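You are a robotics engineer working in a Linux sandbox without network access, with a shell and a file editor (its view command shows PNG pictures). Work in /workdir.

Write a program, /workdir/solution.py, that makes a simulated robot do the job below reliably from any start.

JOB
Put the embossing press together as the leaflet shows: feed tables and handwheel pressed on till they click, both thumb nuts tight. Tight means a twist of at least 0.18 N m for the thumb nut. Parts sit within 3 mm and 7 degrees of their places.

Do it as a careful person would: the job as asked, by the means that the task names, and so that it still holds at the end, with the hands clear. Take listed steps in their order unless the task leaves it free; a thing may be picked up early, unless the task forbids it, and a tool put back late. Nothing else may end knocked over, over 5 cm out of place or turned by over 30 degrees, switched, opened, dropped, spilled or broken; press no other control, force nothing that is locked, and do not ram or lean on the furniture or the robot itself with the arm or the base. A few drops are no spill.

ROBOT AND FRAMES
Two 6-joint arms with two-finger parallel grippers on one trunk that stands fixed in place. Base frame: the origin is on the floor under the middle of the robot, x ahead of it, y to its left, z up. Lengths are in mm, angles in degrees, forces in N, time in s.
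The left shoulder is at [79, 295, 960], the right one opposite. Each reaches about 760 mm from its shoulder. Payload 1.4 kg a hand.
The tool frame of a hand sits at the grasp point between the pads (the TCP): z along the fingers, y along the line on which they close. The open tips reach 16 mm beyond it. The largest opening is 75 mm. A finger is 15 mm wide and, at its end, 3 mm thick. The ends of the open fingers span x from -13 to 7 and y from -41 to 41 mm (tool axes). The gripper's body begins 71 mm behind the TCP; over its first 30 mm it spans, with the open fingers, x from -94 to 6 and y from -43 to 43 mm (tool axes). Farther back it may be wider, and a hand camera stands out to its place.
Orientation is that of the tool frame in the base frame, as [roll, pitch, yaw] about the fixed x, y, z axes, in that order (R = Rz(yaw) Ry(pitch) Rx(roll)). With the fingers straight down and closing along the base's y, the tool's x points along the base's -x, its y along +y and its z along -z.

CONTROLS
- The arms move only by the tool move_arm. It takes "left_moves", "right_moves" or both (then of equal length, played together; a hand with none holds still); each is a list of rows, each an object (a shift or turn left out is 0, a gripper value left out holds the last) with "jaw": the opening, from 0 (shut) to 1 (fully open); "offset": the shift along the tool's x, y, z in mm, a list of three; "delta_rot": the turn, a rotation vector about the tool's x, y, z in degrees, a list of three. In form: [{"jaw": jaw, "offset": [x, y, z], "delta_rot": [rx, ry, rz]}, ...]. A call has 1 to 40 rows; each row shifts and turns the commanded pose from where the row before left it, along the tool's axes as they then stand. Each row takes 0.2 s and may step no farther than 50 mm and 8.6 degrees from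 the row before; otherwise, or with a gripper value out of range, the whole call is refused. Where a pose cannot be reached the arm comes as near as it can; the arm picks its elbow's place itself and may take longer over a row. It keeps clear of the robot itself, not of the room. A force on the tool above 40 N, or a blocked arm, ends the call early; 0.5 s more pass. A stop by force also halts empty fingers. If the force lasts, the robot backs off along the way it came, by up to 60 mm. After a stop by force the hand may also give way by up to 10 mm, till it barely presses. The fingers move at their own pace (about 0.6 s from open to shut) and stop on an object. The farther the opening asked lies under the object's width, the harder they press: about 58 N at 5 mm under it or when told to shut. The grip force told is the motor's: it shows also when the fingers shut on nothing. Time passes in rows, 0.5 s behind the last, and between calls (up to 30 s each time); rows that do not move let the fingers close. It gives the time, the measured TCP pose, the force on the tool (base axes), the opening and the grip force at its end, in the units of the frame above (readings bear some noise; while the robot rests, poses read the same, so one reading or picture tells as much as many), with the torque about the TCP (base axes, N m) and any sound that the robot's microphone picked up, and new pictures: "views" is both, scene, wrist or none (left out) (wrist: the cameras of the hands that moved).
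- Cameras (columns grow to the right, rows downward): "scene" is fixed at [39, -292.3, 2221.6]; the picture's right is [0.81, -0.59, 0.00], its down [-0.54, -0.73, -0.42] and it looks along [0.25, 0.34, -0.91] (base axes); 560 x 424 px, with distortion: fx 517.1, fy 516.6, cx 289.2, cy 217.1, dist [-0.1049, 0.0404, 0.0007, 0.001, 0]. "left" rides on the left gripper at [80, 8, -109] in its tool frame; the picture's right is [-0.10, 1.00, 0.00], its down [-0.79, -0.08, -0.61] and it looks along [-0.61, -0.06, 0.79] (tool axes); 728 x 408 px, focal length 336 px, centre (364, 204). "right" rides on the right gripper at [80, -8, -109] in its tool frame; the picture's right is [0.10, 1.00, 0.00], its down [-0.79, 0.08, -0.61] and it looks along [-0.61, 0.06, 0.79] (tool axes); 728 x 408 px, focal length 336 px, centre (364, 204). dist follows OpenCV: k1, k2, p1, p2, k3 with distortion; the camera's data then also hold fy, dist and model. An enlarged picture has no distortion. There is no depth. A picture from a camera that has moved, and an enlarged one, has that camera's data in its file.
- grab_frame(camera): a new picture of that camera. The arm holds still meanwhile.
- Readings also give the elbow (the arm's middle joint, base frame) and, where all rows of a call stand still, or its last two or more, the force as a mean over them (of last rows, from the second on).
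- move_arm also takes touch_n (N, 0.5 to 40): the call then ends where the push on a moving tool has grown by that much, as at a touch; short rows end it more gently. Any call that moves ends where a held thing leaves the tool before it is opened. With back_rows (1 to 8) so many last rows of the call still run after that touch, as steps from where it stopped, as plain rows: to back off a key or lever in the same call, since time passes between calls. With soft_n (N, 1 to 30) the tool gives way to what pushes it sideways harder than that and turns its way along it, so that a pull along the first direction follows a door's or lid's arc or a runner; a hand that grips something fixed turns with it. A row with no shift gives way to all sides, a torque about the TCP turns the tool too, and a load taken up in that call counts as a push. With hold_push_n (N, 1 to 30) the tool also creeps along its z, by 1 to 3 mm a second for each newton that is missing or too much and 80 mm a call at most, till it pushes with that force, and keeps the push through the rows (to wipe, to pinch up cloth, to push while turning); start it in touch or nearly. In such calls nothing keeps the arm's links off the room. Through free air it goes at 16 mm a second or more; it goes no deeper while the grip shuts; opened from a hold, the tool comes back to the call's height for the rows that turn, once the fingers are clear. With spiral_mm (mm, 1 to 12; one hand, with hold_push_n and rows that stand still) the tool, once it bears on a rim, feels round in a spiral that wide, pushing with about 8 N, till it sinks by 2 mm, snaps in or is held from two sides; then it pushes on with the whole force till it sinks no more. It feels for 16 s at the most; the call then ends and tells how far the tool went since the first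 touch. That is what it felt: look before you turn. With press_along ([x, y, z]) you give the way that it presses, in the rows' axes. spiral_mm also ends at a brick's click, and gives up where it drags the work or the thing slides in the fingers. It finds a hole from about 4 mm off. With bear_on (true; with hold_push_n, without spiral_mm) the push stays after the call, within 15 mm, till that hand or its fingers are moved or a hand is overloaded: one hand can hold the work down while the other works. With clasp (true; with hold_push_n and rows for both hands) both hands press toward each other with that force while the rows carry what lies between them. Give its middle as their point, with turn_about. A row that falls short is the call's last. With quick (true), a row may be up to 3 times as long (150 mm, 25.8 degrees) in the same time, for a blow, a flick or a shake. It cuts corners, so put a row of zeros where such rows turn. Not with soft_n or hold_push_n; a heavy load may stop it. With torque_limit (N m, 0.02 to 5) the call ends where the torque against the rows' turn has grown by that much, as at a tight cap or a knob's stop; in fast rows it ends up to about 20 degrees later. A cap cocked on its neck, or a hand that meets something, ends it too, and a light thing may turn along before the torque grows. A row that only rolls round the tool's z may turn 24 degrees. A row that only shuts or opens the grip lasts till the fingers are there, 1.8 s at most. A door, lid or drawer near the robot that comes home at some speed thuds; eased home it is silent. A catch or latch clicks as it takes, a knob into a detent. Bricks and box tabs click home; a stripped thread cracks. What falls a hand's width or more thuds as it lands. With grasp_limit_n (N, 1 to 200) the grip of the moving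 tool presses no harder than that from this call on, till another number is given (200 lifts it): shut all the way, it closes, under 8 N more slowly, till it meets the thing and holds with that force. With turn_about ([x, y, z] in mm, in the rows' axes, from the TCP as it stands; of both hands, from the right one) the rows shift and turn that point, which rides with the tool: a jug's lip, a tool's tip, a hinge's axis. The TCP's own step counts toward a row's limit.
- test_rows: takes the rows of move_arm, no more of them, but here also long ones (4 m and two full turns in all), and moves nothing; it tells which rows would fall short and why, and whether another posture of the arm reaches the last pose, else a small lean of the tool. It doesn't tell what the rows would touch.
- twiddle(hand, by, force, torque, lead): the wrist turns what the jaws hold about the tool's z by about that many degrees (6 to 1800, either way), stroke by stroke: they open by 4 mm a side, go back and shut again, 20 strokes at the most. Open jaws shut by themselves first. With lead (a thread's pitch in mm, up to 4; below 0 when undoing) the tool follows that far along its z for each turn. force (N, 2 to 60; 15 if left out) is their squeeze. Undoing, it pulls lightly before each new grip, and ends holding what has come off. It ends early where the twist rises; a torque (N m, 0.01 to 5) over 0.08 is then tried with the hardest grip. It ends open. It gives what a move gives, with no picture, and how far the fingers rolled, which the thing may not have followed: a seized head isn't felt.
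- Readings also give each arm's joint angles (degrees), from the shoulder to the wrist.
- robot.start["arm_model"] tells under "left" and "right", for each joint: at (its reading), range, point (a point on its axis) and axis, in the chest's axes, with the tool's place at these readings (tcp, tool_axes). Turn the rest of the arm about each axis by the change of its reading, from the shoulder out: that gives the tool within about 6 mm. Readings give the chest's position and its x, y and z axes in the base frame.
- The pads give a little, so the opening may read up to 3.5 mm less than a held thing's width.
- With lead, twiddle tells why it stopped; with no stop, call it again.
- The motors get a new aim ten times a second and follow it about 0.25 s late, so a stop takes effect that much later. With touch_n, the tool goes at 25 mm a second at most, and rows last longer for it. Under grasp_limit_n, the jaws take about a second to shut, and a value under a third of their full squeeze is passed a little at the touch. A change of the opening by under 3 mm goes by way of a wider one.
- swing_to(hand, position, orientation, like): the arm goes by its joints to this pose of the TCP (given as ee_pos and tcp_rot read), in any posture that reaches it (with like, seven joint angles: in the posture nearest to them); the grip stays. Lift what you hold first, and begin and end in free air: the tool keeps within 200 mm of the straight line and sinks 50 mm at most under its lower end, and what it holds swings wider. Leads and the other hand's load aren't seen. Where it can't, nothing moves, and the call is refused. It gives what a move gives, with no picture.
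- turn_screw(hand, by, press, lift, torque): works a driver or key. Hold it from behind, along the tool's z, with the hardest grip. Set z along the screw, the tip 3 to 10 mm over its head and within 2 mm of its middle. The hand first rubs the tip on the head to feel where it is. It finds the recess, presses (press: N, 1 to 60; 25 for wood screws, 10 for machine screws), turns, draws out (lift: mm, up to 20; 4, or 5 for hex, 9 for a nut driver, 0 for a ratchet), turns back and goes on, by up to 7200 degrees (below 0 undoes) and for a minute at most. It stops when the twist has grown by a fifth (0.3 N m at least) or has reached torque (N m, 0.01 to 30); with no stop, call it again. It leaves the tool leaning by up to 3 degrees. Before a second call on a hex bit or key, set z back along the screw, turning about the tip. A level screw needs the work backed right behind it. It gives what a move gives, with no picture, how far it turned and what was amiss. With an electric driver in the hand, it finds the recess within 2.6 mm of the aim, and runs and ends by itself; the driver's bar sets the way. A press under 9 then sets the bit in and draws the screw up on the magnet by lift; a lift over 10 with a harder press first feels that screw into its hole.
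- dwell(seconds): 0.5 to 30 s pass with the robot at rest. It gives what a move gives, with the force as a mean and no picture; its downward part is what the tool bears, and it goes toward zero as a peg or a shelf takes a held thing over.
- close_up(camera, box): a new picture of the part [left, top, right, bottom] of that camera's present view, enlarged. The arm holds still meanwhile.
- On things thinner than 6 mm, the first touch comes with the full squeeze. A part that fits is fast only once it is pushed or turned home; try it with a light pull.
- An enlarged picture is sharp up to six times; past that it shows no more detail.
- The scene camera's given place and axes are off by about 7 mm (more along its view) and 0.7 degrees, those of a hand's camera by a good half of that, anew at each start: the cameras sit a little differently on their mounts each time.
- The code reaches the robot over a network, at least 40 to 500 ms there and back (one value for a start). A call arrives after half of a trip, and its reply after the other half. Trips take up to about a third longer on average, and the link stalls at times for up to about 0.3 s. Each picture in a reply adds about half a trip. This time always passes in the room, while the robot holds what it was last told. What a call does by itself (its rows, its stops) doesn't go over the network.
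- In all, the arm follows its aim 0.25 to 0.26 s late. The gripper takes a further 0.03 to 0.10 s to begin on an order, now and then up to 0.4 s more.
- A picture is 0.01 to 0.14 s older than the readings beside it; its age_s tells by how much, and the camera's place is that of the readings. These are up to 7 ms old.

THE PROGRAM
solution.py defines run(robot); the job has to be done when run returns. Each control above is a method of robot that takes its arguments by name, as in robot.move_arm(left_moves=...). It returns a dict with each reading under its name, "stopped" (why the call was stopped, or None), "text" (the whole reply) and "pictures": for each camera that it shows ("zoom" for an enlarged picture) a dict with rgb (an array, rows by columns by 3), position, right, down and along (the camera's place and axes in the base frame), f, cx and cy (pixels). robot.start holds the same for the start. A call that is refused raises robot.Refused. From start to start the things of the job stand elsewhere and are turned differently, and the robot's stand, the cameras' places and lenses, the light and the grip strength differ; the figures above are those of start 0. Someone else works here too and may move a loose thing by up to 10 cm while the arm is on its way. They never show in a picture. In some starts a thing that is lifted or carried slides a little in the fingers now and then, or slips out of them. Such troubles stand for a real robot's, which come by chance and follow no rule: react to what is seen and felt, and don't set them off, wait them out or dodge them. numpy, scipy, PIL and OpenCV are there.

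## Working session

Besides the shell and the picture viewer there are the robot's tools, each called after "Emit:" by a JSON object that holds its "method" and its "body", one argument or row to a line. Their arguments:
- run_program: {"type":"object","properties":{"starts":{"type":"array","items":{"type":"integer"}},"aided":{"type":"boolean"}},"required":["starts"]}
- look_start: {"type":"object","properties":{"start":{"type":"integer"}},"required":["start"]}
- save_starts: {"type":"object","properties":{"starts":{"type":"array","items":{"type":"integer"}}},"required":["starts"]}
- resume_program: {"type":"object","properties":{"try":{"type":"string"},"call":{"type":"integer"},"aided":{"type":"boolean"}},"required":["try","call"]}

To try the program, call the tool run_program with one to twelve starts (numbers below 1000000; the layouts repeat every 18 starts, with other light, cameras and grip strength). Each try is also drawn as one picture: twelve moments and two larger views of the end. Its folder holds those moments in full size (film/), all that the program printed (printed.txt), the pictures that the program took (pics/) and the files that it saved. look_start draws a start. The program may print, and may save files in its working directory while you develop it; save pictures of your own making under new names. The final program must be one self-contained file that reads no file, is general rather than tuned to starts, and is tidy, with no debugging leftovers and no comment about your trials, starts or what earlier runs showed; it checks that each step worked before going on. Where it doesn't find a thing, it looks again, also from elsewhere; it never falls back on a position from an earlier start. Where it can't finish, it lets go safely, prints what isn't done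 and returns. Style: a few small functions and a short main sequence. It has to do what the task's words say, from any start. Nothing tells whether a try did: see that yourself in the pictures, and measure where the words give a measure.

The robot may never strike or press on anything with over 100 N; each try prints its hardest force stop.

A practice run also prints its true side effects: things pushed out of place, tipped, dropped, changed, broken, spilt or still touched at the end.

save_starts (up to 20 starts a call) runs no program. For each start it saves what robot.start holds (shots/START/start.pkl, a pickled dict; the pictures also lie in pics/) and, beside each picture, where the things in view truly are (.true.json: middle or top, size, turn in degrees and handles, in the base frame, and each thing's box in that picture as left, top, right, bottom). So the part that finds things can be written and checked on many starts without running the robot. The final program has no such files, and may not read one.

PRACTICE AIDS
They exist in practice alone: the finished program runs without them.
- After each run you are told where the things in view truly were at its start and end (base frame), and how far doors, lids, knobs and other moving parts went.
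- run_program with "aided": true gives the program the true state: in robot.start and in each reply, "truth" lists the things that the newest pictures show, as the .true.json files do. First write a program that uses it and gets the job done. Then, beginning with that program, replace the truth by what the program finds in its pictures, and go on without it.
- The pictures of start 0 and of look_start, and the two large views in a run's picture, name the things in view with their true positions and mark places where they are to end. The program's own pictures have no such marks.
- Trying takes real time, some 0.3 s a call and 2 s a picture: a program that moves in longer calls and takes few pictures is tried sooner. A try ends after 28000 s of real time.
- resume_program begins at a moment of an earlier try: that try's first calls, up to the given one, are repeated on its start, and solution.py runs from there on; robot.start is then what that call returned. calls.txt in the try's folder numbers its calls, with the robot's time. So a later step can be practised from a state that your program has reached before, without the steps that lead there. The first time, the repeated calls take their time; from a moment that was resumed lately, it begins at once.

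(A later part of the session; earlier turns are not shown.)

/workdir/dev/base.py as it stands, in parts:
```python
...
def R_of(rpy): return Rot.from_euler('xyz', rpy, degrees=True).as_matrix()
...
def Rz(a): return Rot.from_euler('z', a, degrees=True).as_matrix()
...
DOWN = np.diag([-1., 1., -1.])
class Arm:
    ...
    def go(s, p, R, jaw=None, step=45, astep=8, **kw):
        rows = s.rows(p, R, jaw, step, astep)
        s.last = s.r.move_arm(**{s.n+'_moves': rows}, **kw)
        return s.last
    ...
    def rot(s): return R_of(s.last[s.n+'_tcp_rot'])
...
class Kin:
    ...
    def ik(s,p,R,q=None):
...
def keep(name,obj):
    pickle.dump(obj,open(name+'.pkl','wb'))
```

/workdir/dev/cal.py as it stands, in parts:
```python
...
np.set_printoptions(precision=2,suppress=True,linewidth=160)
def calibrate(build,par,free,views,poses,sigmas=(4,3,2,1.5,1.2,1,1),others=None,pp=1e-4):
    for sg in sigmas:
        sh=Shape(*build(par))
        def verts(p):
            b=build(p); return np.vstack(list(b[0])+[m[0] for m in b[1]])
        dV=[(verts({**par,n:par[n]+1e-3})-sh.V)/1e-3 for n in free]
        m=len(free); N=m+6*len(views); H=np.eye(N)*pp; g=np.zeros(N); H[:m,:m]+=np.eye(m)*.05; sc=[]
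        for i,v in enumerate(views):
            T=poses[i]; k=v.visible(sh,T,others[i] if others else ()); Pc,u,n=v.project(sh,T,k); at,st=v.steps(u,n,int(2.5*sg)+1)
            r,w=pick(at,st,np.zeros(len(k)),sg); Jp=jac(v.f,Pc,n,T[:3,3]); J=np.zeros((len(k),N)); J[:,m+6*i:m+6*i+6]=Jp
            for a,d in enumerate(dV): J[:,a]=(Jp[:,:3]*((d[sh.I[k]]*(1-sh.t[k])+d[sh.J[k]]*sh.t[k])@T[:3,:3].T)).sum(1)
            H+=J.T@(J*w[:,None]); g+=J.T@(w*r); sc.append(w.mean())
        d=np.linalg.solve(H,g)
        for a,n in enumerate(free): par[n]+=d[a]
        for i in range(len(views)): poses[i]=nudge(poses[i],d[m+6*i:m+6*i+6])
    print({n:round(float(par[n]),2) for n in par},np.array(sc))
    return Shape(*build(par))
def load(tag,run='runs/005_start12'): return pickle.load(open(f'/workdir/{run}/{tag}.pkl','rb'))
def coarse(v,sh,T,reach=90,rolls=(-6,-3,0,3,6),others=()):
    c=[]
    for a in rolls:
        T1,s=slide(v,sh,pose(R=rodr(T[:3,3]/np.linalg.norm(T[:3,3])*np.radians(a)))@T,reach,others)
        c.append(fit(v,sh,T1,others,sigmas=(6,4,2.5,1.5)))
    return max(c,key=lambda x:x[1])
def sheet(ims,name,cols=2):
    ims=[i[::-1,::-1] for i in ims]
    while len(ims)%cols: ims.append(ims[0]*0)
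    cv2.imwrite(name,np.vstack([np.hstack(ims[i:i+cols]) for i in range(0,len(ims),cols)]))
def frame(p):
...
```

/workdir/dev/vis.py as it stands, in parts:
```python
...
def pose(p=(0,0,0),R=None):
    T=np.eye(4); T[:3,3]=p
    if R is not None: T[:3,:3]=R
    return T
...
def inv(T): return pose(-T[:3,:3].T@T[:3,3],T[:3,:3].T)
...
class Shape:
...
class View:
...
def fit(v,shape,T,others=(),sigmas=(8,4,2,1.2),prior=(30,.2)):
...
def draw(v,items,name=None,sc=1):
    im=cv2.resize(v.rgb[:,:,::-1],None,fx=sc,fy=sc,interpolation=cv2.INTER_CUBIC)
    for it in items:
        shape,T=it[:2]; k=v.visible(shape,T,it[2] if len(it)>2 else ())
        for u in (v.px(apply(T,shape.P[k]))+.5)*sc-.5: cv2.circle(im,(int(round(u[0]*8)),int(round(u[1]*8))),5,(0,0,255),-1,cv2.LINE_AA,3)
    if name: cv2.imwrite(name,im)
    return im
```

View /workdir/dev/a.png

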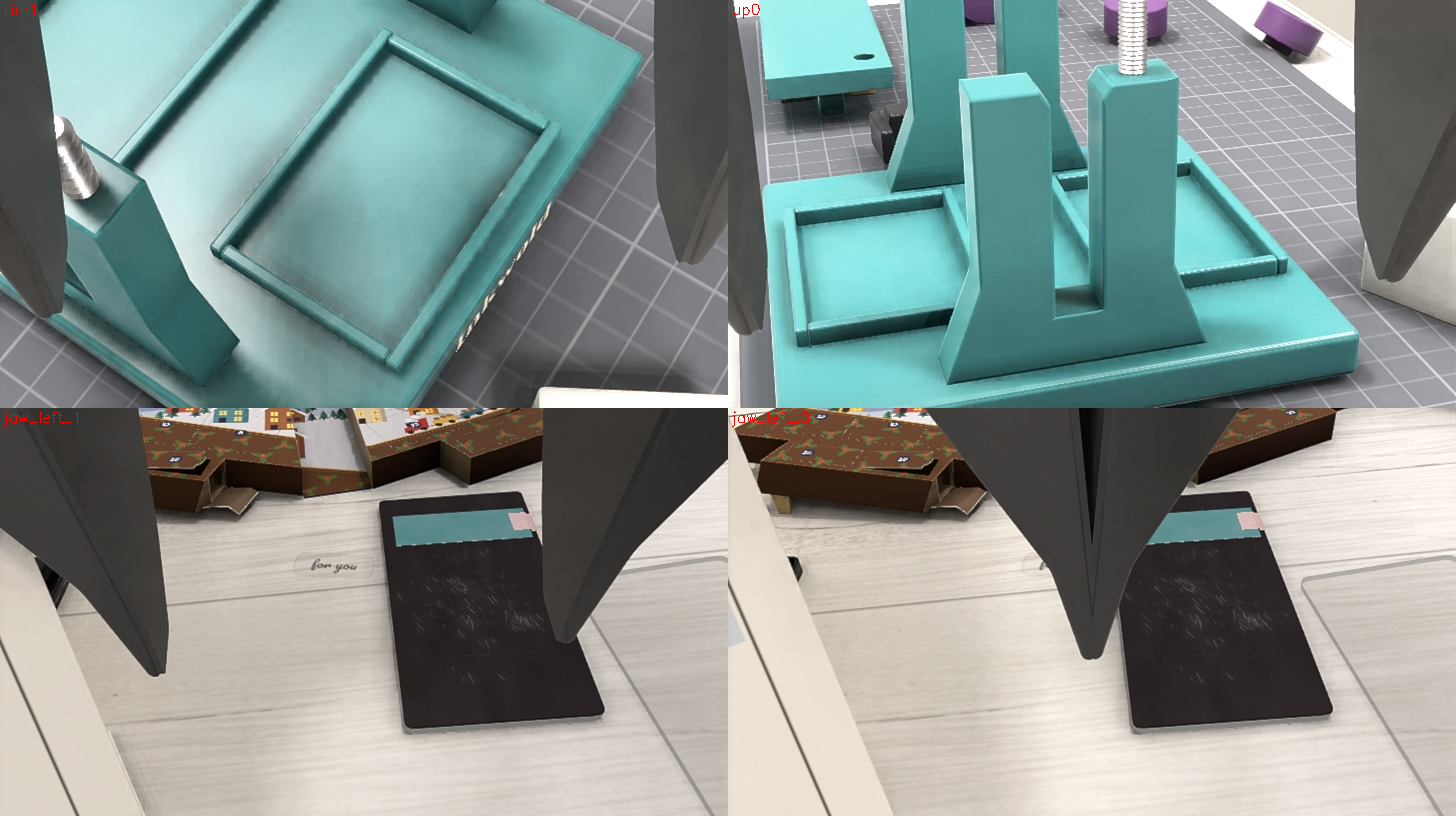

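View /workdir/dev/b.png

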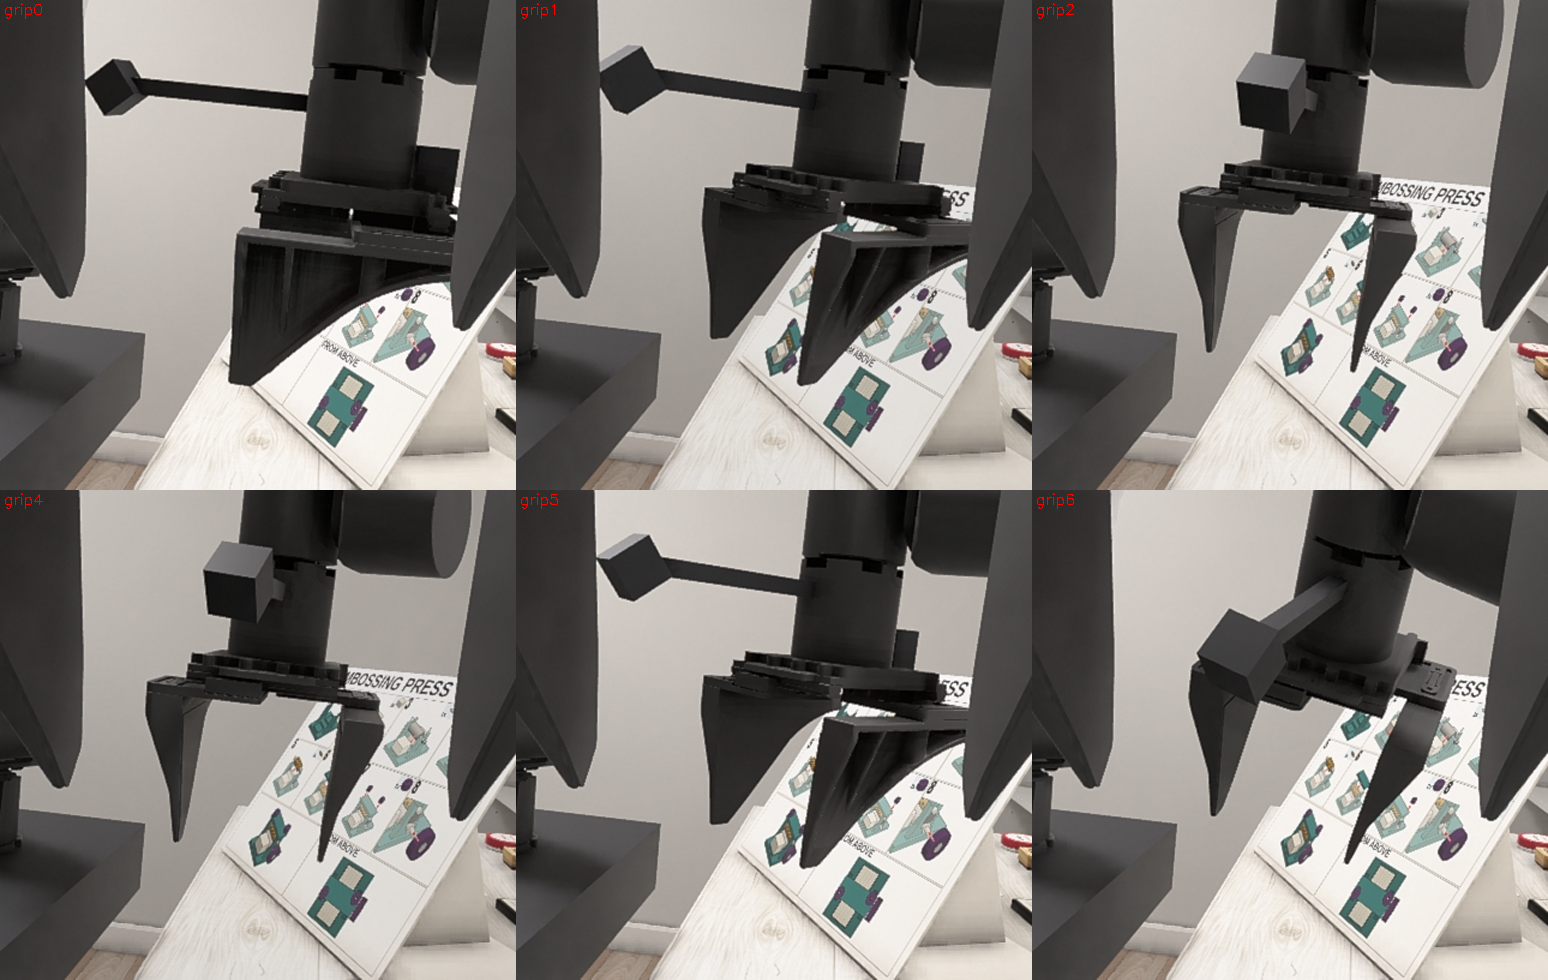

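```bash
cd /workdir; cat > dev/cal3.py <<'E'
from cal import *
from base import R_of
import cal
def finger(p,w):
    g=type('G',(),p)
    def sec(z,xf,xb,t,tb): return [(xf,0,z),(xb,0,z),(xf,t,z),(xb,tb,z)]
    s=[sec(g.z0,g.f0,g.b0,g.t0,g.t0),sec(g.z1,g.f0,g.b1,g.t1,g.t1),sec(g.z2,g.f0,g.b2,g.t2,g.t2),sec(g.z3,g.f0,g.b3,g.t3,g.t3)]
    S=[np.array(s[i]+s[i+1],float)+[0,w/2,0] for i in range(3)]
    return S+[v*[1,-1,1] for v in S],[]
par=dict(z0=15,f0=6,b0=-4,t0=2.5,z1=-10,b1=-28,t1=9,z2=-42,b2=-70,t2=21,z3=-56,b3=-92,t3=21)
def tool(r,n): return pose(r[n+'_ee_pos'],R_of(r[n+'_tcp_rot']))
views=[];poses=[]
b=lambda p:finger(p,75)
sh=Shape(*b(par))
for i in(0,1,2,4,5,6):
    l=load(f'grip{i}','runs/006_start12'); v=View(l['z']); views.append(v)
    poses.append(coarse(v,sh,inv(v.T)@tool(l['r'],'left'),80,(-6,-3,0,3,6))[0])
own=[]
for s in range(18):
    d=pickle.load(open(f'shots/{s}/start.pkl','rb'))
    for n in('left','right'):
        v=View(d['pictures'][n]); T=inv(v.T)@tool(d,n); own.append((n,T)); views.append(v); poses.append(coarse(v,sh,T,20,(0,))[0])
for rep in range(2): sh=calibrate(b,par,[n for n in par if n not in('f0','z0')],views,poses,sigmas=(5,4,3,3,2,2,1.5,1.2),pp=1e-2)
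for hand in('left','right'):
    D=np.array([np.r_[(inv(T)[:3,3]-inv(T0)[:3,3]),np.degrees(cv2.Rodrigues(T[:3,:3].T@T0[:3,:3])[0].ravel()),(inv(T0)@T)[:3,3]] for (n,T0),T in zip(own,poses[6:]) if n==hand])
    print(hand,np.median(D,0),D.std(0))
print(inv(own[0][1]),inv(own[1][1]))
sheet([draw(v,[(sh,T)]) for v,T in [list(zip(views,poses))[i] for i in(0,1,2,5,8,13)]],'dev/a.png')
# frame again
par,poses=pickle.load(open('dev/frame.pkl','rb'))
par.update(px=29.5,py=20.5,rw=3,rh=15,pc=37.5)
tags=[f'frame{i}' for i in range(6)]+[f'frameR{i}' for i in range(3)]
views=[View(load(t)['z']) for t in tags]; sh=Shape(*frame(par)); W=pose([380,0,766])@rot('z',-90)
for t in('rim0','rim1','up0'):
    v=View(load(t,'runs/006_start12')['z']); views.append(v); poses.append(coarse(v,sh,inv(pose(v.T[:3,3]+[3,1,-3],rot('x',3.5)[:3,:3]@v.T[:3,:3]))@W,60,(-2,0,2))[0])
sh=calibrate(frame,par,[n for n in par if n not in('by','rw')],views,poses,sigmas=(2,2,1.5,1.2,1,1,1))
sh=calibrate(frame,par,['rw','px','py','pc','rh'],views[-3:],poses[-3:],sigmas=(2,2,1.5,1.2,1,1,1))
E
python3 dev/cal3.py
```

```text
{'z0': 15.0, 'f0': 6.0, 'b0': -7.05, 't0': 2.24, 'z1': -12.87, 'b1': -28.59, 't1': 6.64, 'z2': -49.57, 'b2': -57.39, 't2': 20.82, 'z3': -58.93, 'b3': -94.83, 't3': 20.93} [0.47 0.55 0.52 0.49 0.57 0.42 0.48 0.3  0.42 0.47 0.41 0.3  0.48 0.51 0.44 0.47 0.45 0.27 0.27 0.41 0.49 0.51 0.43 0.28 0.43 0.36 0.36 0.3  0.44 0.48 0.5
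 0.27 0.42 0.48 0.5  0.29 0.41 0.47 0.43 0.49 0.4  0.46]
{'z0': 15.0, 'f0': 6.0, 'b0': -7.12, 't0': 2.33, 'z1': -13.28, 'b1': -29.48, 't1': 6.42, 'z2': -51.21, 'b2': -58.54, 't2': 20.28, 'z3': -58.96, 'b3': -94.65, 't3': 20.22} [0.52 0.53 0.51 0.5  0.54 0.41 0.42 0.3  0.47 0.5  0.47 0.29 0.5  0.55 0.43 0.5  0.49 0.27 0.28 0.44 0.52 0.54 0.47 0.28 0.41 0.39 0.4  0.3  0.5  0.54 0.53
 0.27 0.47 0.52 0.52 0.3  0.46 0.52 0.51 0.52 0.43 0.48]
left [-6.21 -2.07 -2.17 -0.75  2.6  -0.86  0.04 -0.47 -1.65] [2.39 3.93 4.01 0.8  0.88 1.74 2.61 2.51 3.07]
right [-6.84  2.29 -3.23  0.94  2.75  0.5   2.12  1.13  0.29] [4.47 5.96 5.66 2.18 2.6  1.96 2.49 3.18 3.77]
[[  -0.1    -0.79   -0.61   80.14]
 [   1.     -0.08   -0.06    7.41]
 [  -0.     -0.61    0.79 -108.95]
 [   0.      0.      0.      1.  ]] [[   0.1    -0.79   -0.61   81.14]
 [   1.      0.08    0.06   -7.5 ]
 [   0.     -0.61    0.79 -108.45]
 [   0.      0.      0.      1.  ]]
{'bx': 62.01, 'by': 66.0, 'h': 11.01, 'x0': 44.28, 'x1': 56.22, 'y0': 5.47, 'y1': 21.52, 'y2': 29.98, 'z2': 32.98, 'slot': 24.16, 'top': 76.14, 'ch': 2.1, 'px': 29.57, 'py': 20.58, 'pc': 37.21, 'rw': 3.0, 'rh': 15.52, 'sr': 2.97, 'st': 94.66, 'sx': 50.22, 'sy': 13.55} [0.65 0.65 0.69 0.65 0.67 0.63 0.69 0.68 0.66 0.54 0.46 0.59]
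{'bx': 62.01, 'by': 66.0, 'h': 11.01, 'x0': 44.28, 'x1': 56.22, 'y0': 5.47, 'y1': 21.52, 'y2': 29.98, 'z2': 32.98, 'slot': 24.16, 'top': 76.14, 'ch': 2.1, 'px': 29.82, 'py': 20.68, 'pc': 37.2, 'rw': 2.76, 'rh': 15.73, 'sr': 2.97, 'st': 94.66, 'sx': 50.22, 'sy': 13.55} [0.57 0.5  0.59]
```

View /workdir/dev/a.png

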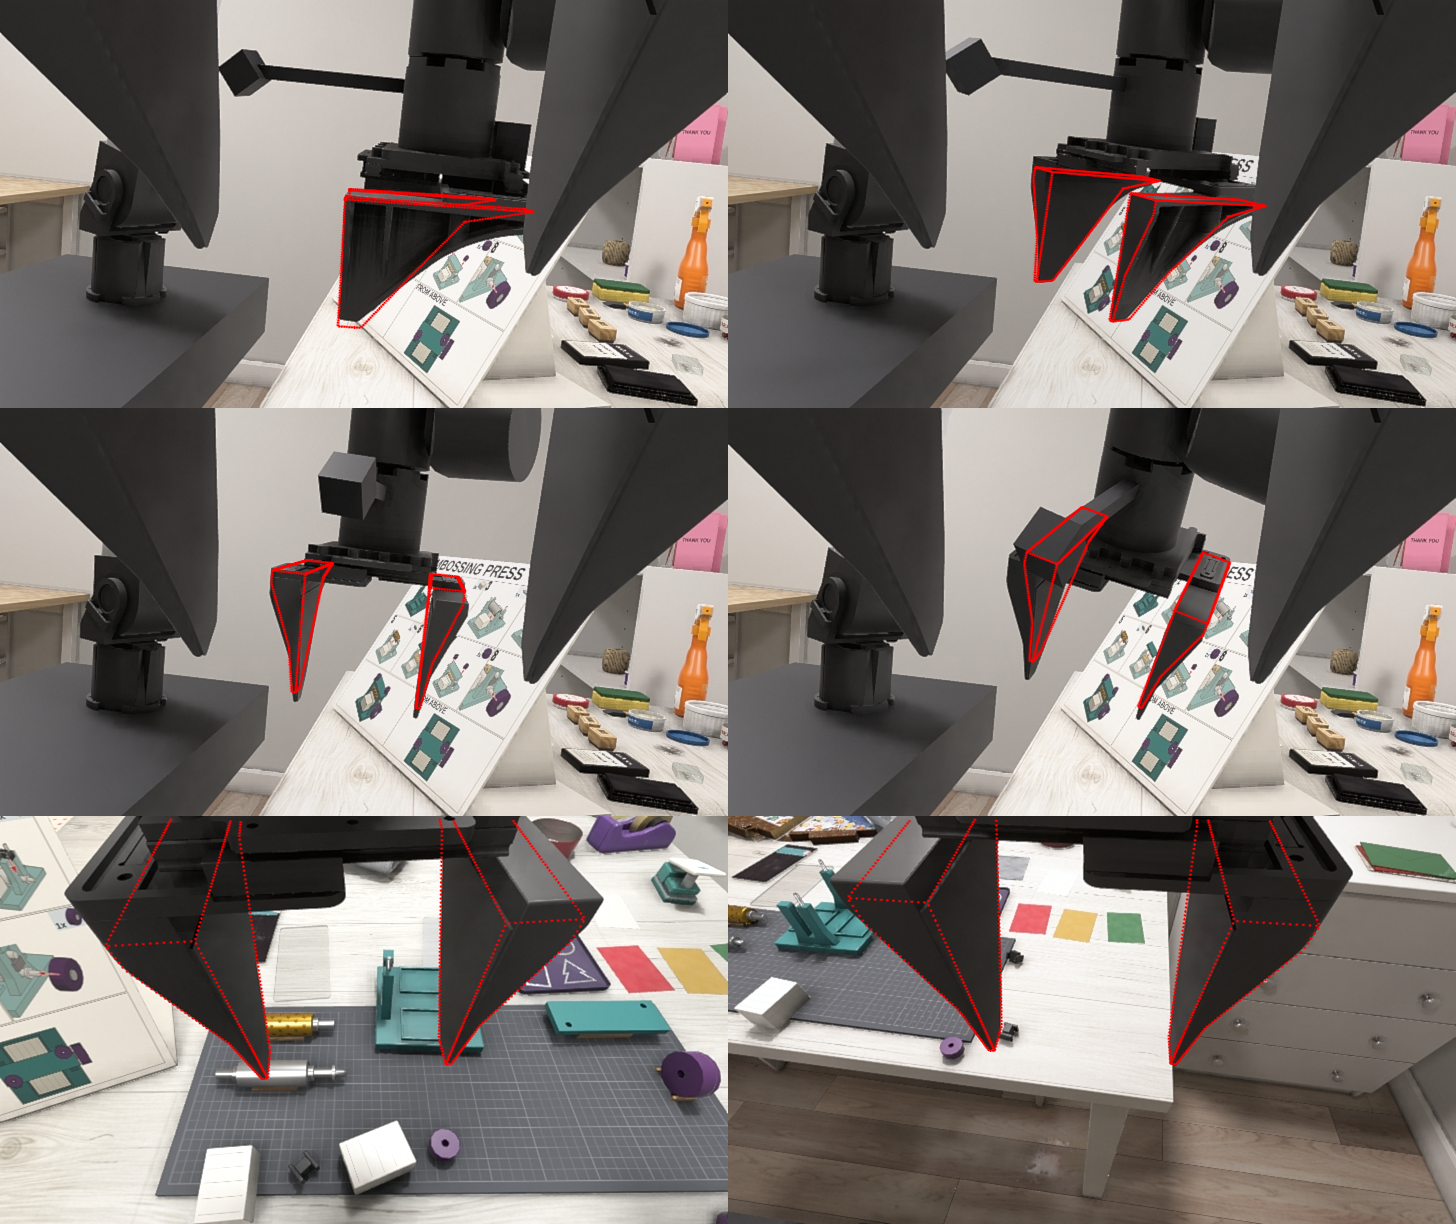

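```bash
cd /workdir; python3 - <<'E'
s=open('dev/cal.py').read()
s=s.replace("others=None,pp=1e-4):","others=None,pp=1e-4,priors=None):")
s=s.replace("        d=np.linalg.solve(H,g)\n","""        for i,(T0,a,b) in (priors or {}).items():
            Wt=np.diag([1/a**2]*3+[1/b**2]*3)*10; j=slice(m+6*i,m+6*i+6); T=poses[i]
            H[j,j]+=Wt; g[j]+=Wt@np.r_[T0[:3,3]-T[:3,3],cv2.Rodrigues(T0[:3,:3]@T[:3,:3].T)[0].ravel()]
        d=np.linalg.solve(H,g)
""")
open('dev/cal.py','w').write(s)
E
cat > dev/cal3.py <<'E'
from cal import *
from base import R_of
def finger(p,w):
    g=type('G',(),p)
    def sec(z,xf,xb,t): return [(xf,0,z),(xb,0,z),(xf,t,z),(xb,t,z)]
    s=[sec(g.z0,g.f0,g.b0,g.t0),sec(g.z1,g.f0,g.b1,g.t1),sec(g.z2,g.f0,g.b2,g.t2)]
    S=[np.array(s[i]+s[i+1],float)+[0,w/2+g.gap,0] for i in range(2)]
    return S+[v*[1,-1,1] for v in S],[]
def tool(r,n): return pose(r[n+'_ee_pos'],R_of(r[n+'_tcp_rot']))
if __name__=='__main__':
  par=dict(z0=15,f0=6,b0=-4,t0=2.5,z1=-10,b1=-26,t1=6.5,z2=-48,b2=-58,t2=20,gap=0)
  views=[];poses=[];pri={}
  b=lambda p:finger(p,75)
  sh=Shape(*b(par))
  own=[]
  for s in range(18):
    d=pickle.load(open(f'shots/{s}/start.pkl','rb'))
    for n in('left','right'):
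        v=View(d['pictures'][n]); T=inv(v.T)@tool(d,n); own.append((n,T)); pri[len(views)]=(T,2.5,.004); views.append(v)
        poses.append(max([fit(v,sh,pose(T[:3,3]+[x,y,0],T[:3,:3]),prior=(5,.003),sigmas=(8,5,3,2)) for x in(-4,0,4) for y in(-4,0,4)],key=lambda x:x[1])[0])
  for i in(0,1,2,4,5,6):
    l=load(f'grip{i}','runs/006_start12'); v=View(l['z']); views.append(v)
    poses.append(coarse(v,sh,inv(v.T)@tool(l['r'],'left'),80,(-6,-3,0,3,6))[0])
  for rep in range(2): sh=calibrate(b,par,[n for n in par if n not in('z2','gap')],views,poses,sigmas=(4,3,3,2,2,1.5,1.2),pp=1e-2,priors=pri)
  for hand in('left','right'):
    D=np.array([np.r_[np.degrees(cv2.Rodrigues(T[:3,:3].T@T0[:3,:3])[0].ravel()),(inv(T0)@T)[:3,3]] for (n,T0),T in zip(own,poses) if n==hand])
    print(hand,np.median(D,0),D.std(0))
    C=np.array([inv(T0)[:3] for n,T0 in own if n==hand]); print(C.mean(0).round(4).tolist(),C.std(0)[:,3])
  sheet([draw(v,[(sh,T)]) for v,T in [list(zip(views,poses))[i] for i in(2,7,36,38)]],'dev/a.png')
E
python3 dev/cal3.py
cat dev/base.py > solution.py; cat >> solution.py <<'E'
def run(robot):
    A={n:Arm(robot,n) for n in('left','right')}
    A['right'].go([250,-350,990],DOWN)
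    a=A['left']; R=Rz(-45)@DOWN; p0=np.array([360,30,920.])
    a.go(p0,R); log=[]
    def st(dp,RR=R,pic=True,extra=1):
        rows=a.rows(p0+dp,RR)+[{}]*extra
        r=robot.move_arm(left_moves=rows,**({'views':'wrist'} if pic else {})); log.append((p0+dp,RR,r))
    for ax in range(3):
        for d in [0,1,2,3,4,5,6,7,6,5,4,3,2,1,0,-1,-2,-3,-4,-5,10,0,-10,0]: st(np.eye(3)[ax]*d)
    for ax in 'xyz':
        for d in [0,1,2,3,2,1,0,-1,-2,-3]: st(np.zeros(3),Rot.from_euler(ax,d,degrees=True).as_matrix()@R)
    keep('log',log)
E
```

```text
{'z0': 15.48, 'f0': 9.59, 'b0': -6.11, 't0': 0.03, 'z1': -15.1, 'b1': -27.07, 't1': 5.74, 'z2': -48.0, 'b2': -52.5, 't2': 19.36, 'gap': 0.0} [0.39 0.27 0.41 0.47 0.43 0.29 0.44 0.46 0.42 0.45 0.47 0.29 0.33 0.38 0.23 0.47 0.47 0.26 0.42 0.36 0.38 0.33 0.43 0.46 0.46 0.45 0.42 0.44 0.41 0.36 0.4
 0.47 0.39 0.46 0.42 0.4  0.54 0.43 0.54 0.54 0.47 0.52]
{'z0': 11.62, 'f0': 10.26, 'b0': -2.65, 't0': -1.52, 'z1': -16.4, 'b1': -28.34, 't1': 5.67, 'z2': -48.0, 'b2': -50.45, 't2': 18.87, 'gap': 0.0} [0.41 0.28 0.42 0.49 0.46 0.31 0.45 0.46 0.44 0.47 0.5  0.31 0.36 0.47 0.21 0.49 0.49 0.26 0.44 0.37 0.38 0.32 0.45 0.5  0.47 0.47 0.45 0.46 0.44 0.41 0.44
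 0.5  0.38 0.49 0.43 0.43 0.52 0.45 0.55 0.57 0.47 0.5 ]
left [-0.01  0.06 -0.02 -1.77 -0.08 -1.34] [0.11 0.09 0.06 2.78 2.56 3.38]
[[-0.0975, -0.787, -0.6092, 79.987], [0.9952, -0.0774, -0.0594, 7.8925], [-0.0004, -0.6121, 0.7908, -108.9615]] [0.21 0.27 0.18]
right [ 0.06  0.05 -0.01  0.7   1.21  1.65] [0.1  0.08 0.07 2.52 2.73 3.81]
[[0.0974, -0.7867, -0.6095, 80.2966], [0.9952, 0.0768, 0.0599, -8.059], [-0.0004, -0.6125, 0.7905, -108.6501]] [0.46 0.48 0.23]
```

Emit:
{"method": "run_program", "body": {
  "starts": [12]
}}

```text
start 12: the program ran to its end; ended at 182 s after 104 calls; force stops 0; side effects: none; picture: runs/007_start12/film.png
truly, at the start (base frame, mm): press frame middle [380.0, 0.0, 814.0], turned -90.0 degrees; steel roller middle [351.0, 182.0, 780.0], turned 180.0 degrees; brass roller middle [416.0, 190.0, 780.0], turned 180.0 degrees; bearing block middle [224.0, -40.0, 770.0], turned -100.0 degrees; bearing block middle [398.0, -98.0, 775.0], turned -174.0 degrees; bridge bar middle [420.0, -195.0, 778.0], turned -90.0 degrees; feed table middle [222.0, 217.0, 780.0], turned -177.0 degrees; thumb nut middle [286.0, -198.0, 774.0], turned 142.0 degrees; feed table middle [262.0, 38.0, 781.0], turned 121.0 degrees; thumb nut middle [226.0, -174.0, 770.0], turned 59.0 degrees; handwheel middle [341.0, -245.0, 790.0], turned 180.0 degrees; grey kit board middle [345.0, 0.0, 765.0], turned -90.0 degrees; rest block middle [420.0, -195.0, 773.0], turned -90.0 degrees; cutting plate middle [545.0, 181.0, 761.0], turned -85.0 degrees; tag die middle [512.0, -149.0, 764.0], turned -98.0 degrees; tree die middle [517.0, -203.0, 764.0], turned -84.0 degrees
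truly, at the end (base frame, mm): press frame middle [380.0, 0.0, 814.0], turned -90.0 degrees; steel roller middle [351.0, 182.0, 780.0], turned 180.0 degrees; brass roller middle [416.0, 190.0, 780.0], turned 180.0 degrees; bearing block middle [224.0, -40.0, 770.0], turned -100.0 degrees; bearing block middle [398.0, -98.0, 775.0], turned -174.0 degrees; bridge bar middle [420.0, -195.0, 778.0], turned -90.0 degrees; thumb nut middle [286.0, -198.0, 774.0], turned 142.0 degrees; feed table middle [262.0, 38.0, 781.0], turned 121.0 degrees; thumb nut middle [226.0, -174.0, 770.0], turned 59.0 degrees; handwheel middle [341.0, -245.0, 790.0], turned 180.0 degrees; grey kit board middle [345.0, 0.0, 765.0], turned -90.0 degrees; frosted plastic shim middle [565.0, -35.0, 760.0], turned -97.0 degrees; cutting plate middle [545.0, 181.0, 761.0], turned -85.0 degrees; rest block middle [420.0, -195.0, 773.0], turned -90.0 degrees; tag die middle [512.0, -149.0, 764.0], turned -98.0 degrees; star die middle [570.0, -148.0, 764.0], turned -78.0 degrees
```

View /workdir/dev/a.png

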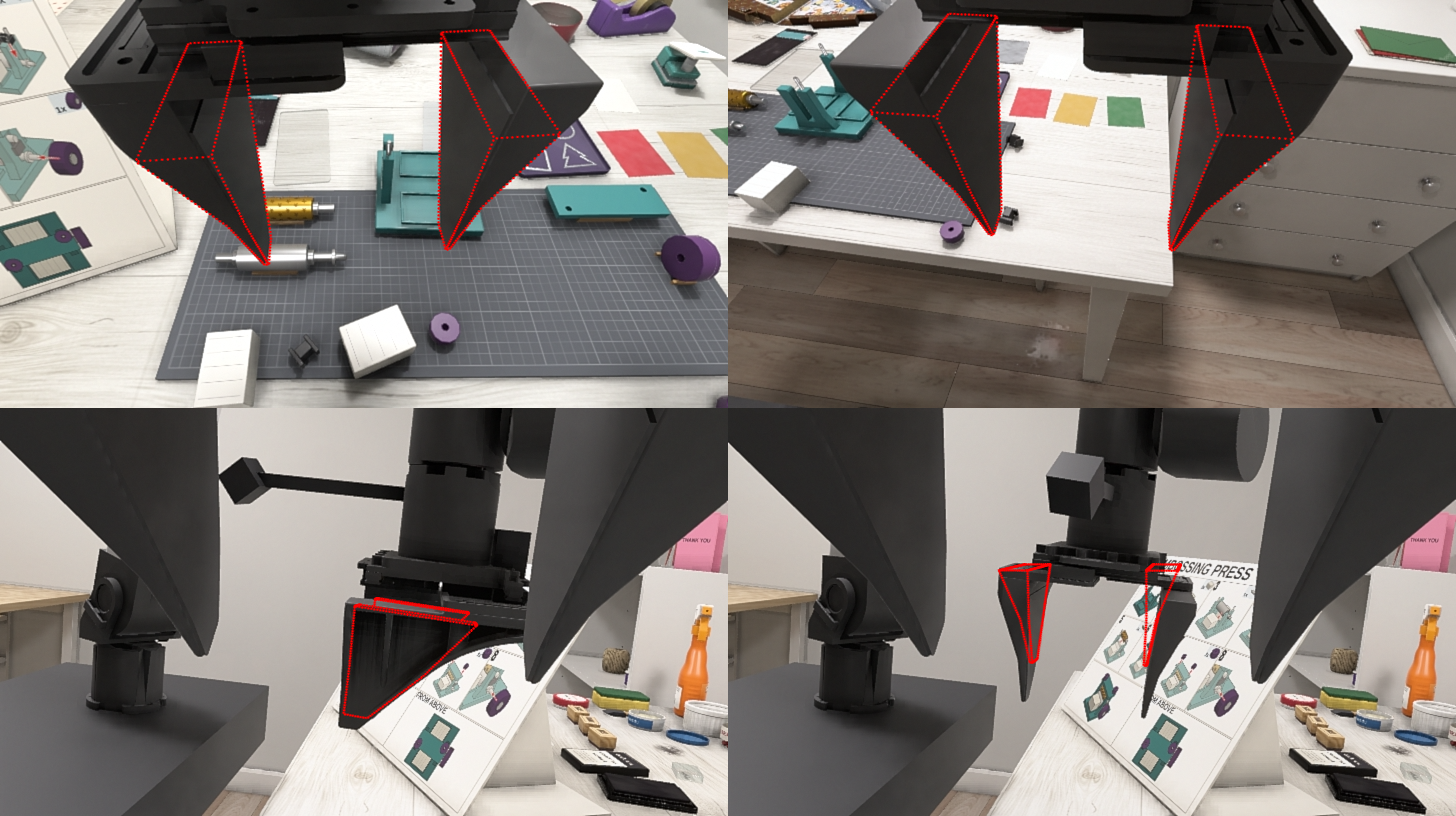

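```bash
cd /workdir; cat > dev/an1.py <<'E'
from cal import *
from base import R_of,Kin
log=pickle.load(open('runs/007_start12/log.pkl','rb'))
par=dict(bx=62,by=66,h=11,x0=44.1,x1=56,y0=5.5,y1=21.5,y2=30,z2=33,slot=24.2,top=76.2,ch=2,px=29.6,py=20.6,pc=37.1,rw=3,rh=15.5,sr=3,st=94.7,sx=50,sy=13.5)
sh=Shape(*frame(par)); W=pose([380,0,767])@rot('z',-90)
K=Kin(pickle.load(open('shots/12/start.pkl','rb')),'left')
E=None; out=[]
for p,R,r in log:
    v=View(r['pictures']['left']); Tr=pose(r['left_ee_pos'],R_of(r['left_tcp_rot']))
    T=coarse(v,sh,inv(v.T)@W)[0] if E is None else inv(v.T)@E
    T,s=fit(v,sh,T,sigmas=(4,2,1.2,1)); E=v.T@T
    true=W@inv(T)@inv(v.T)@Tr
    rv=lambda A,B:np.degrees(cv2.Rodrigues(A[:3,:3]@B[:3,:3].T)[0].ravel())
    qc=K.ik(p,R)[0]; q=np.array(r['left_joint angles'])[[0,1,3,4,5,6]]
    out.append(np.r_[p-log[0][0],Tr[:3,3]-log[0][0],true[:3,3]-Tr[:3,3],rv(Tr,log[0][1]),rv(true,Tr),q-qc,r['left_force']])
out=np.array(out); np.save('dev/an1.npy',out)
print('cmd | read | true-read | readrot | truerot-read | q-qcmd | F')
for i,o in enumerate(out):
    if i<24 and i%1==0 or 24<=i<72 and i%2==0 or i>=72 and i%10 in(1,3,6,9): print(' | '.join(' '.join(f'{x:.1f}' for x in o[a:b]) for a,b in[(0,3),(3,6),(6,9),(9,12),(12,15),(15,21),(21,24)]))
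E
python3 dev/an1.py
```

```text
cmd | read | true-read | readrot | truerot-read | q-qcmd | F
0.0 0.0 0.0 | 0.6 2.1 2.8 | 4.5 8.5 -4.9 | -0.3 -0.6 0.9 | 3.4 0.1 -0.1 | -0.3 -1.0 1.0 -0.6 0.1 0.6 | -4.4 3.3 -1.4
1.0 0.0 0.0 | 1.3 2.2 2.2 | 4.7 8.3 -5.0 | -0.2 -0.4 0.4 | 3.4 0.1 -0.1 | -0.2 -0.8 0.8 -0.4 0.1 0.2 | -4.7 4.2 -1.8
2.0 0.0 0.0 | 2.1 1.5 1.5 | 4.4 8.5 -4.8 | -0.2 -0.4 0.4 | 3.4 0.2 -0.1 | -0.2 -0.7 0.8 -0.5 0.1 0.2 | -3.5 3.5 -1.2
3.0 0.0 0.0 | 2.7 1.5 1.9 | 4.1 8.4 -5.1 | -0.2 -0.4 0.3 | 3.4 0.2 -0.1 | -0.2 -0.7 0.9 -0.4 0.1 0.2 | -4.5 3.5 -0.3
4.0 0.0 0.0 | 3.4 1.1 2.2 | 4.3 8.2 -4.7 | -0.2 -0.4 0.3 | 3.5 0.2 -0.1 | -0.1 -0.7 0.8 -0.4 0.1 0.2 | -4.4 4.2 -1.2
5.0 0.0 0.0 | 4.0 0.6 2.7 | 3.9 7.9 -5.1 | -0.2 -0.5 0.3 | 3.5 0.2 -0.1 | -0.0 -0.8 0.7 -0.4 0.1 0.3 | -3.8 4.0 -0.8
6.0 0.0 0.0 | 5.4 0.6 2.4 | 3.7 7.6 -4.8 | -0.2 -0.4 0.1 | 3.4 0.1 -0.2 | -0.0 -0.7 0.6 -0.3 0.1 0.2 | -4.6 3.6 -1.4
7.0 0.0 0.0 | 6.6 0.5 2.5 | 1.5 7.3 -3.4 | -0.2 -0.5 0.2 | 3.5 -0.3 -0.2 | -0.0 -0.7 0.6 -0.4 0.1 0.2 | -7.5 5.4 -2.1
6.0 0.0 0.0 | 6.3 0.3 2.7 | 3.1 7.5 -5.0 | -0.1 -0.4 0.2 | 3.4 0.1 -0.3 | -0.0 -0.5 0.2 -0.2 0.1 0.1 | -3.1 3.0 -1.1
5.0 0.0 0.0 | 5.9 0.0 2.6 | 3.1 7.8 -5.0 | -0.2 -0.5 0.1 | 3.4 0.2 -0.2 | -0.1 -0.3 -0.2 -0.1 0.1 0.0 | 0.5 0.5 0.3
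4.0 0.0 0.0 | 5.8 -0.3 2.6 | 3.5 8.2 -5.3 | -0.2 -0.5 0.1 | 3.4 0.2 -0.2 | -0.2 -0.0 -0.6 0.1 0.1 -0.1 | 1.1 -0.4 0.3
3.0 0.0 0.0 | 4.1 0.3 0.4 | 3.9 8.8 -5.4 | 0.1 -0.1 -0.0 | 3.5 0.3 -0.1 | -0.1 0.2 -0.4 0.3 0.1 -0.2 | 2.1 -1.7 1.0
2.0 0.0 0.0 | 3.0 0.9 -0.6 | 3.9 8.9 -5.0 | 0.3 0.1 -0.0 | 3.6 0.3 -0.2 | -0.2 0.4 -0.5 0.3 0.1 -0.2 | 2.6 -2.4 0.7
1.0 0.0 0.0 | 1.6 2.2 -4.2 | 4.4 8.7 -5.0 | 0.6 0.5 -0.0 | 3.6 0.2 -0.2 | -0.2 0.7 0.0 0.2 0.1 -0.2 | -1.6 1.5 -0.7
0.0 0.0 0.0 | 0.9 1.4 -4.0 | 4.3 8.8 -4.9 | 0.6 0.4 -0.2 | 3.6 0.3 -0.1 | -0.2 0.8 -0.3 0.2 0.1 -0.3 | 3.1 -2.5 1.0
-1.0 0.0 0.0 | 0.8 1.3 -4.0 | 4.3 8.8 -4.7 | 0.6 0.4 -0.2 | 3.7 0.3 -0.1 | -0.2 1.0 -0.7 0.4 0.1 -0.4 | 3.4 -2.9 0.5
-2.0 0.0 0.0 | -0.4 1.6 -4.4 | 4.0 8.9 -5.5 | 0.6 0.5 -0.2 | 3.6 0.2 -0.2 | -0.3 1.0 -0.5 0.3 0.1 -0.5 | 4.7 -2.9 1.1
-3.0 0.0 0.0 | -0.5 1.6 -4.4 | 4.1 8.9 -5.5 | 0.6 0.5 -0.2 | 3.6 0.2 -0.2 | -0.4 1.2 -0.8 0.5 0.1 -0.6 | 3.2 -3.5 0.3
-4.0 0.0 0.0 | -2.7 1.6 -3.9 | 4.3 9.0 -5.4 | 0.6 0.5 -0.3 | 3.5 0.2 -0.3 | -0.3 1.0 -0.7 0.4 0.1 -0.5 | 3.9 -4.2 1.2
-5.0 0.0 0.0 | -4.2 1.3 -4.3 | 4.0 9.3 -5.7 | 0.6 0.5 -0.3 | 3.4 0.1 -0.3 | -0.2 1.0 -0.5 0.4 0.1 -0.5 | 3.6 -3.5 0.7
10.0 0.0 0.0 | 7.9 -0.3 2.0 | 2.9 6.6 -4.9 | -0.2 -0.4 -0.1 | 3.4 0.1 -0.4 | 0.2 -0.9 1.1 -0.6 0.1 0.1 | -5.1 4.8 -2.1
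0.0 0.0 0.0 | 0.1 2.9 -7.3 | 4.3 8.8 -5.3 | 0.9 0.8 -0.2 | 3.6 0.3 -0.2 | -0.2 1.0 0.2 0.0 0.1 -0.4 | 4.6 -3.3 1.3
-10.0 0.0 0.0 | -9.2 2.1 -4.6 | 4.2 9.2 -5.0 | 0.6 0.5 -0.3 | 3.6 0.1 -0.3 | -0.3 0.7 -0.1 0.1 0.1 -0.5 | 4.6 -4.1 0.1
0.0 0.0 0.0 | -1.4 -0.5 4.8 | 3.1 6.9 -4.9 | -0.6 -0.7 -0.2 | 3.4 0.1 -0.5 | 0.2 -1.2 0.8 -0.4 0.1 0.1 | -4.4 3.0 -1.5
0.0 0.0 0.0 | -1.3 -0.4 4.8 | 3.1 7.0 -5.0 | -0.6 -0.7 -0.1 | 3.4 0.1 -0.5 | 0.2 -1.2 0.8 -0.4 0.1 0.1 | -4.3 2.9 -1.0
0.0 2.0 0.0 | -0.7 0.9 4.8 | 3.2 7.2 -5.1 | -0.4 -0.6 0.0 | 3.3 0.1 -0.5 | 0.2 -0.7 0.1 -0.0 0.1 0.2 | -2.2 2.3 -0.8
0.0 4.0 0.0 | -0.3 2.0 4.2 | 2.9 7.1 -5.2 | -0.4 -0.5 0.1 | 3.5 0.2 -0.5 | 0.2 -0.3 -0.5 0.2 0.1 0.3 | 0.2 -1.1 1.7
0.0 6.0 0.0 | -1.6 4.9 0.9 | 2.6 7.3 -5.3 | 0.1 -0.0 -0.0 | 3.5 0.2 -0.5 | 0.2 0.1 -0.3 0.3 0.1 0.2 | 2.6 -2.5 0.2
0.0 6.0 0.0 | -0.6 5.5 0.5 | 2.6 7.3 -5.2 | 0.1 -0.0 -0.0 | 3.5 0.2 -0.5 | 0.0 0.1 -0.2 0.2 0.1 0.1 | 2.2 -1.4 0.1
0.0 4.0 0.0 | -1.4 5.2 0.7 | 3.5 7.7 -5.1 | 0.1 -0.0 -0.0 | 3.4 0.2 -0.4 | -0.0 -0.3 0.4 0.0 0.1 -0.0 | -2.2 0.7 -0.2
0.0 2.0 0.0 | 0.3 3.5 2.5 | 3.8 7.9 -4.9 | -0.1 -0.3 -0.1 | 3.4 0.1 -0.3 | -0.1 -0.6 0.3 -0.1 0.1 -0.2 | -5.8 4.7 -1.8
0.0 0.0 0.0 | 0.8 1.6 2.5 | 4.3 8.4 -5.1 | -0.2 -0.4 -0.2 | 3.4 0.1 -0.2 | -0.2 -0.6 0.5 -0.2 0.1 -0.4 | -3.6 2.9 -1.8
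0.0 -2.0 0.0 | 0.8 0.4 3.3 | 4.6 8.5 -5.1 | -0.2 -0.4 -0.2 | 3.4 0.1 -0.2 | -0.3 -0.8 0.4 -0.2 0.1 -0.5 | -3.1 4.1 -1.9
0.0 -4.0 0.0 | 1.2 -1.4 3.0 | 4.8 8.8 -4.9 | -0.2 -0.4 -0.3 | 3.4 0.2 -0.2 | -0.3 -0.8 0.5 -0.3 0.1 -0.6 | -3.8 3.8 -1.5
0.0 10.0 0.0 | -1.7 9.1 -5.7 | 2.6 7.2 -5.2 | 0.8 0.8 -0.1 | 3.5 0.2 -0.5 | 0.2 1.2 -0.5 0.4 0.1 0.1 | 4.1 -4.0 1.0
0.0 -10.0 0.0 | 0.3 -8.5 2.7 | 4.8 8.3 -5.1 | -0.2 -0.4 -0.3 | 3.3 0.0 -0.2 | -0.2 -0.7 0.7 -0.3 0.1 -0.5 | -5.7 5.9 -2.5
0.0 0.0 0.0 | -1.3 -0.7 -5.0 | 2.6 7.2 -5.8 | 0.6 0.6 -0.1 | 3.4 0.1 -0.6 | 0.2 1.0 -0.3 0.3 0.1 0.1 | 3.7 -3.7 1.8
0.0 0.0 2.0 | -1.3 0.2 -4.8 | 3.0 7.0 -5.7 | 0.7 0.7 0.0 | 3.5 0.1 -0.6 | 0.1 0.9 0.1 -0.1 0.1 0.1 | 0.2 -1.0 0.3
0.0 0.0 4.0 | -1.6 0.4 -3.8 | 3.0 6.9 -5.9 | 0.7 0.7 0.0 | 3.4 0.0 -0.5 | 0.1 0.8 0.6 -0.4 0.1 0.1 | 1.3 -0.8 -1.2
0.0 0.0 6.0 | -1.5 0.7 -1.6 | 3.0 7.0 -5.9 | 0.7 0.7 0.0 | 3.3 0.0 -0.5 | 0.1 0.8 0.6 -0.4 0.1 0.1 | -0.2 0.6 -1.2
0.0 0.0 6.0 | -1.6 0.9 -1.0 | 3.1 7.1 -5.6 | 0.7 0.7 0.0 | 3.4 0.0 -0.5 | 0.1 0.7 0.6 -0.3 0.1 0.1 | 0.6 -0.4 -0.7
0.0 0.0 4.0 | -1.0 0.2 -1.0 | 2.7 7.4 -5.8 | 0.6 0.6 0.0 | 3.4 0.1 -0.5 | 0.1 0.7 0.0 0.1 0.1 0.1 | 3.0 -2.9 -0.1
0.0 0.0 2.0 | -0.4 -0.3 -1.0 | 2.5 7.3 -5.6 | 0.4 0.4 0.0 | 3.4 0.1 -0.4 | 0.1 0.7 -0.5 0.2 0.1 0.1 | 3.5 -3.4 0.9
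0.0 0.0 0.0 | -0.8 0.1 -2.9 | 2.5 7.5 -5.5 | 0.5 0.5 -0.0 | 3.4 0.1 -0.5 | 0.1 0.7 -0.5 0.4 0.1 0.1 | 2.1 -3.0 0.2
0.0 0.0 -2.0 | -0.7 0.0 -4.9 | 2.8 7.3 -5.5 | 0.5 0.5 -0.0 | 3.5 0.2 -0.5 | 0.1 0.7 -0.5 0.5 0.1 0.1 | 3.2 -2.7 0.8
0.0 0.0 -4.0 | -0.5 0.1 -6.8 | 2.7 7.6 -5.4 | 0.5 0.5 -0.0 | 3.5 0.2 -0.5 | 0.1 0.7 -0.5 0.4 0.1 0.1 | 3.9 -2.5 1.9
0.0 0.0 10.0 | -1.4 0.9 3.3 | 3.4 7.2 -5.5 | 0.6 0.6 0.0 | 3.4 0.1 -0.5 | -0.0 0.5 0.8 -0.5 0.1 0.1 | -1.0 0.9 -0.8
0.0 0.0 -10.0 | 0.0 -0.5 -11.5 | 2.9 7.6 -5.2 | 0.4 0.4 -0.0 | 3.5 0.1 -0.5 | -0.0 0.7 -0.8 0.5 0.1 0.1 | 3.4 -3.5 0.3
0.0 0.0 0.0 | -0.6 0.7 -1.9 | 4.1 7.9 -5.5 | 0.8 0.2 -0.1 | 3.3 0.1 -0.4 | -0.2 -0.2 0.8 -0.5 -0.3 -0.2 | -1.8 2.1 -1.0
0.0 0.0 0.0 | 1.5 0.6 0.8 | 2.5 8.2 -3.8 | 2.1 -0.1 0.1 | 3.6 -0.3 -0.2 | -0.2 0.2 -0.7 0.4 0.1 -0.1 | 2.6 -2.4 1.1
0.0 0.0 0.0 | -1.0 0.1 -4.3 | 2.6 7.6 -5.6 | -0.1 0.4 0.0 | 3.5 0.1 -0.5 | 0.2 0.9 -0.4 0.4 0.4 0.2 | 1.0 -1.3 0.1
0.0 0.0 0.0 | -1.0 0.1 -4.6 | 2.2 7.6 -5.8 | -1.9 0.6 0.4 | 3.6 0.2 -0.4 | 0.1 1.2 -0.9 0.8 0.3 0.5 | 3.7 -4.1 1.4
0.0 0.0 0.0 | -0.4 1.6 2.4 | 4.0 7.9 -5.0 | -0.2 0.6 0.1 | 3.5 0.1 -0.3 | -0.2 -0.9 0.9 -0.4 0.1 0.0 | -3.9 3.2 -2.0
0.0 0.0 0.0 | -0.2 -0.4 -0.9 | 1.8 7.5 -4.3 | -0.0 2.3 0.1 | 3.6 -0.2 -0.3 | -0.1 0.4 -0.3 0.2 -0.2 -0.0 | 3.5 -2.5 0.9
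0.0 0.0 0.0 | 0.6 0.6 -3.7 | 3.6 8.7 -5.7 | 0.3 0.3 -0.2 | 3.4 0.3 -0.2 | -0.4 1.4 -1.4 1.1 -0.7 -0.6 | 3.1 -2.6 1.2
0.0 0.0 0.0 | 0.4 0.6 -4.6 | 3.5 9.1 -5.7 | 0.2 -2.1 -0.3 | 3.5 0.2 -0.2 | -0.3 1.0 -0.5 0.4 -0.5 -0.6 | 4.3 -4.6 0.9
0.0 0.0 0.0 | -0.3 0.7 4.0 | 3.1 7.3 -5.0 | -0.4 -0.7 0.5 | 3.4 0.1 -0.5 | 0.1 -1.2 0.9 -0.5 0.1 -0.5 | -4.1 2.9 -0.7
0.0 0.0 0.0 | -0.3 -0.2 2.7 | 3.4 7.1 -5.1 | 0.0 -0.3 2.2 | 3.4 0.1 -0.5 | 0.1 -0.2 -0.4 0.4 0.1 0.3 | -3.5 3.3 -0.7
0.0 0.0 0.0 | 0.7 0.2 2.8 | 3.9 8.0 -5.0 | -0.0 -0.3 -0.4 | 3.4 0.2 -0.3 | -0.1 -0.1 -0.5 0.3 0.1 0.5 | -2.2 1.4 -0.6
0.0 0.0 0.0 | 1.5 0.7 2.8 | 4.1 8.7 -4.8 | -0.0 -0.3 -2.5 | 3.5 0.1 -0.1 | -0.2 -0.0 -0.6 0.4 0.1 0.3 | -1.8 2.4 -0.2
```

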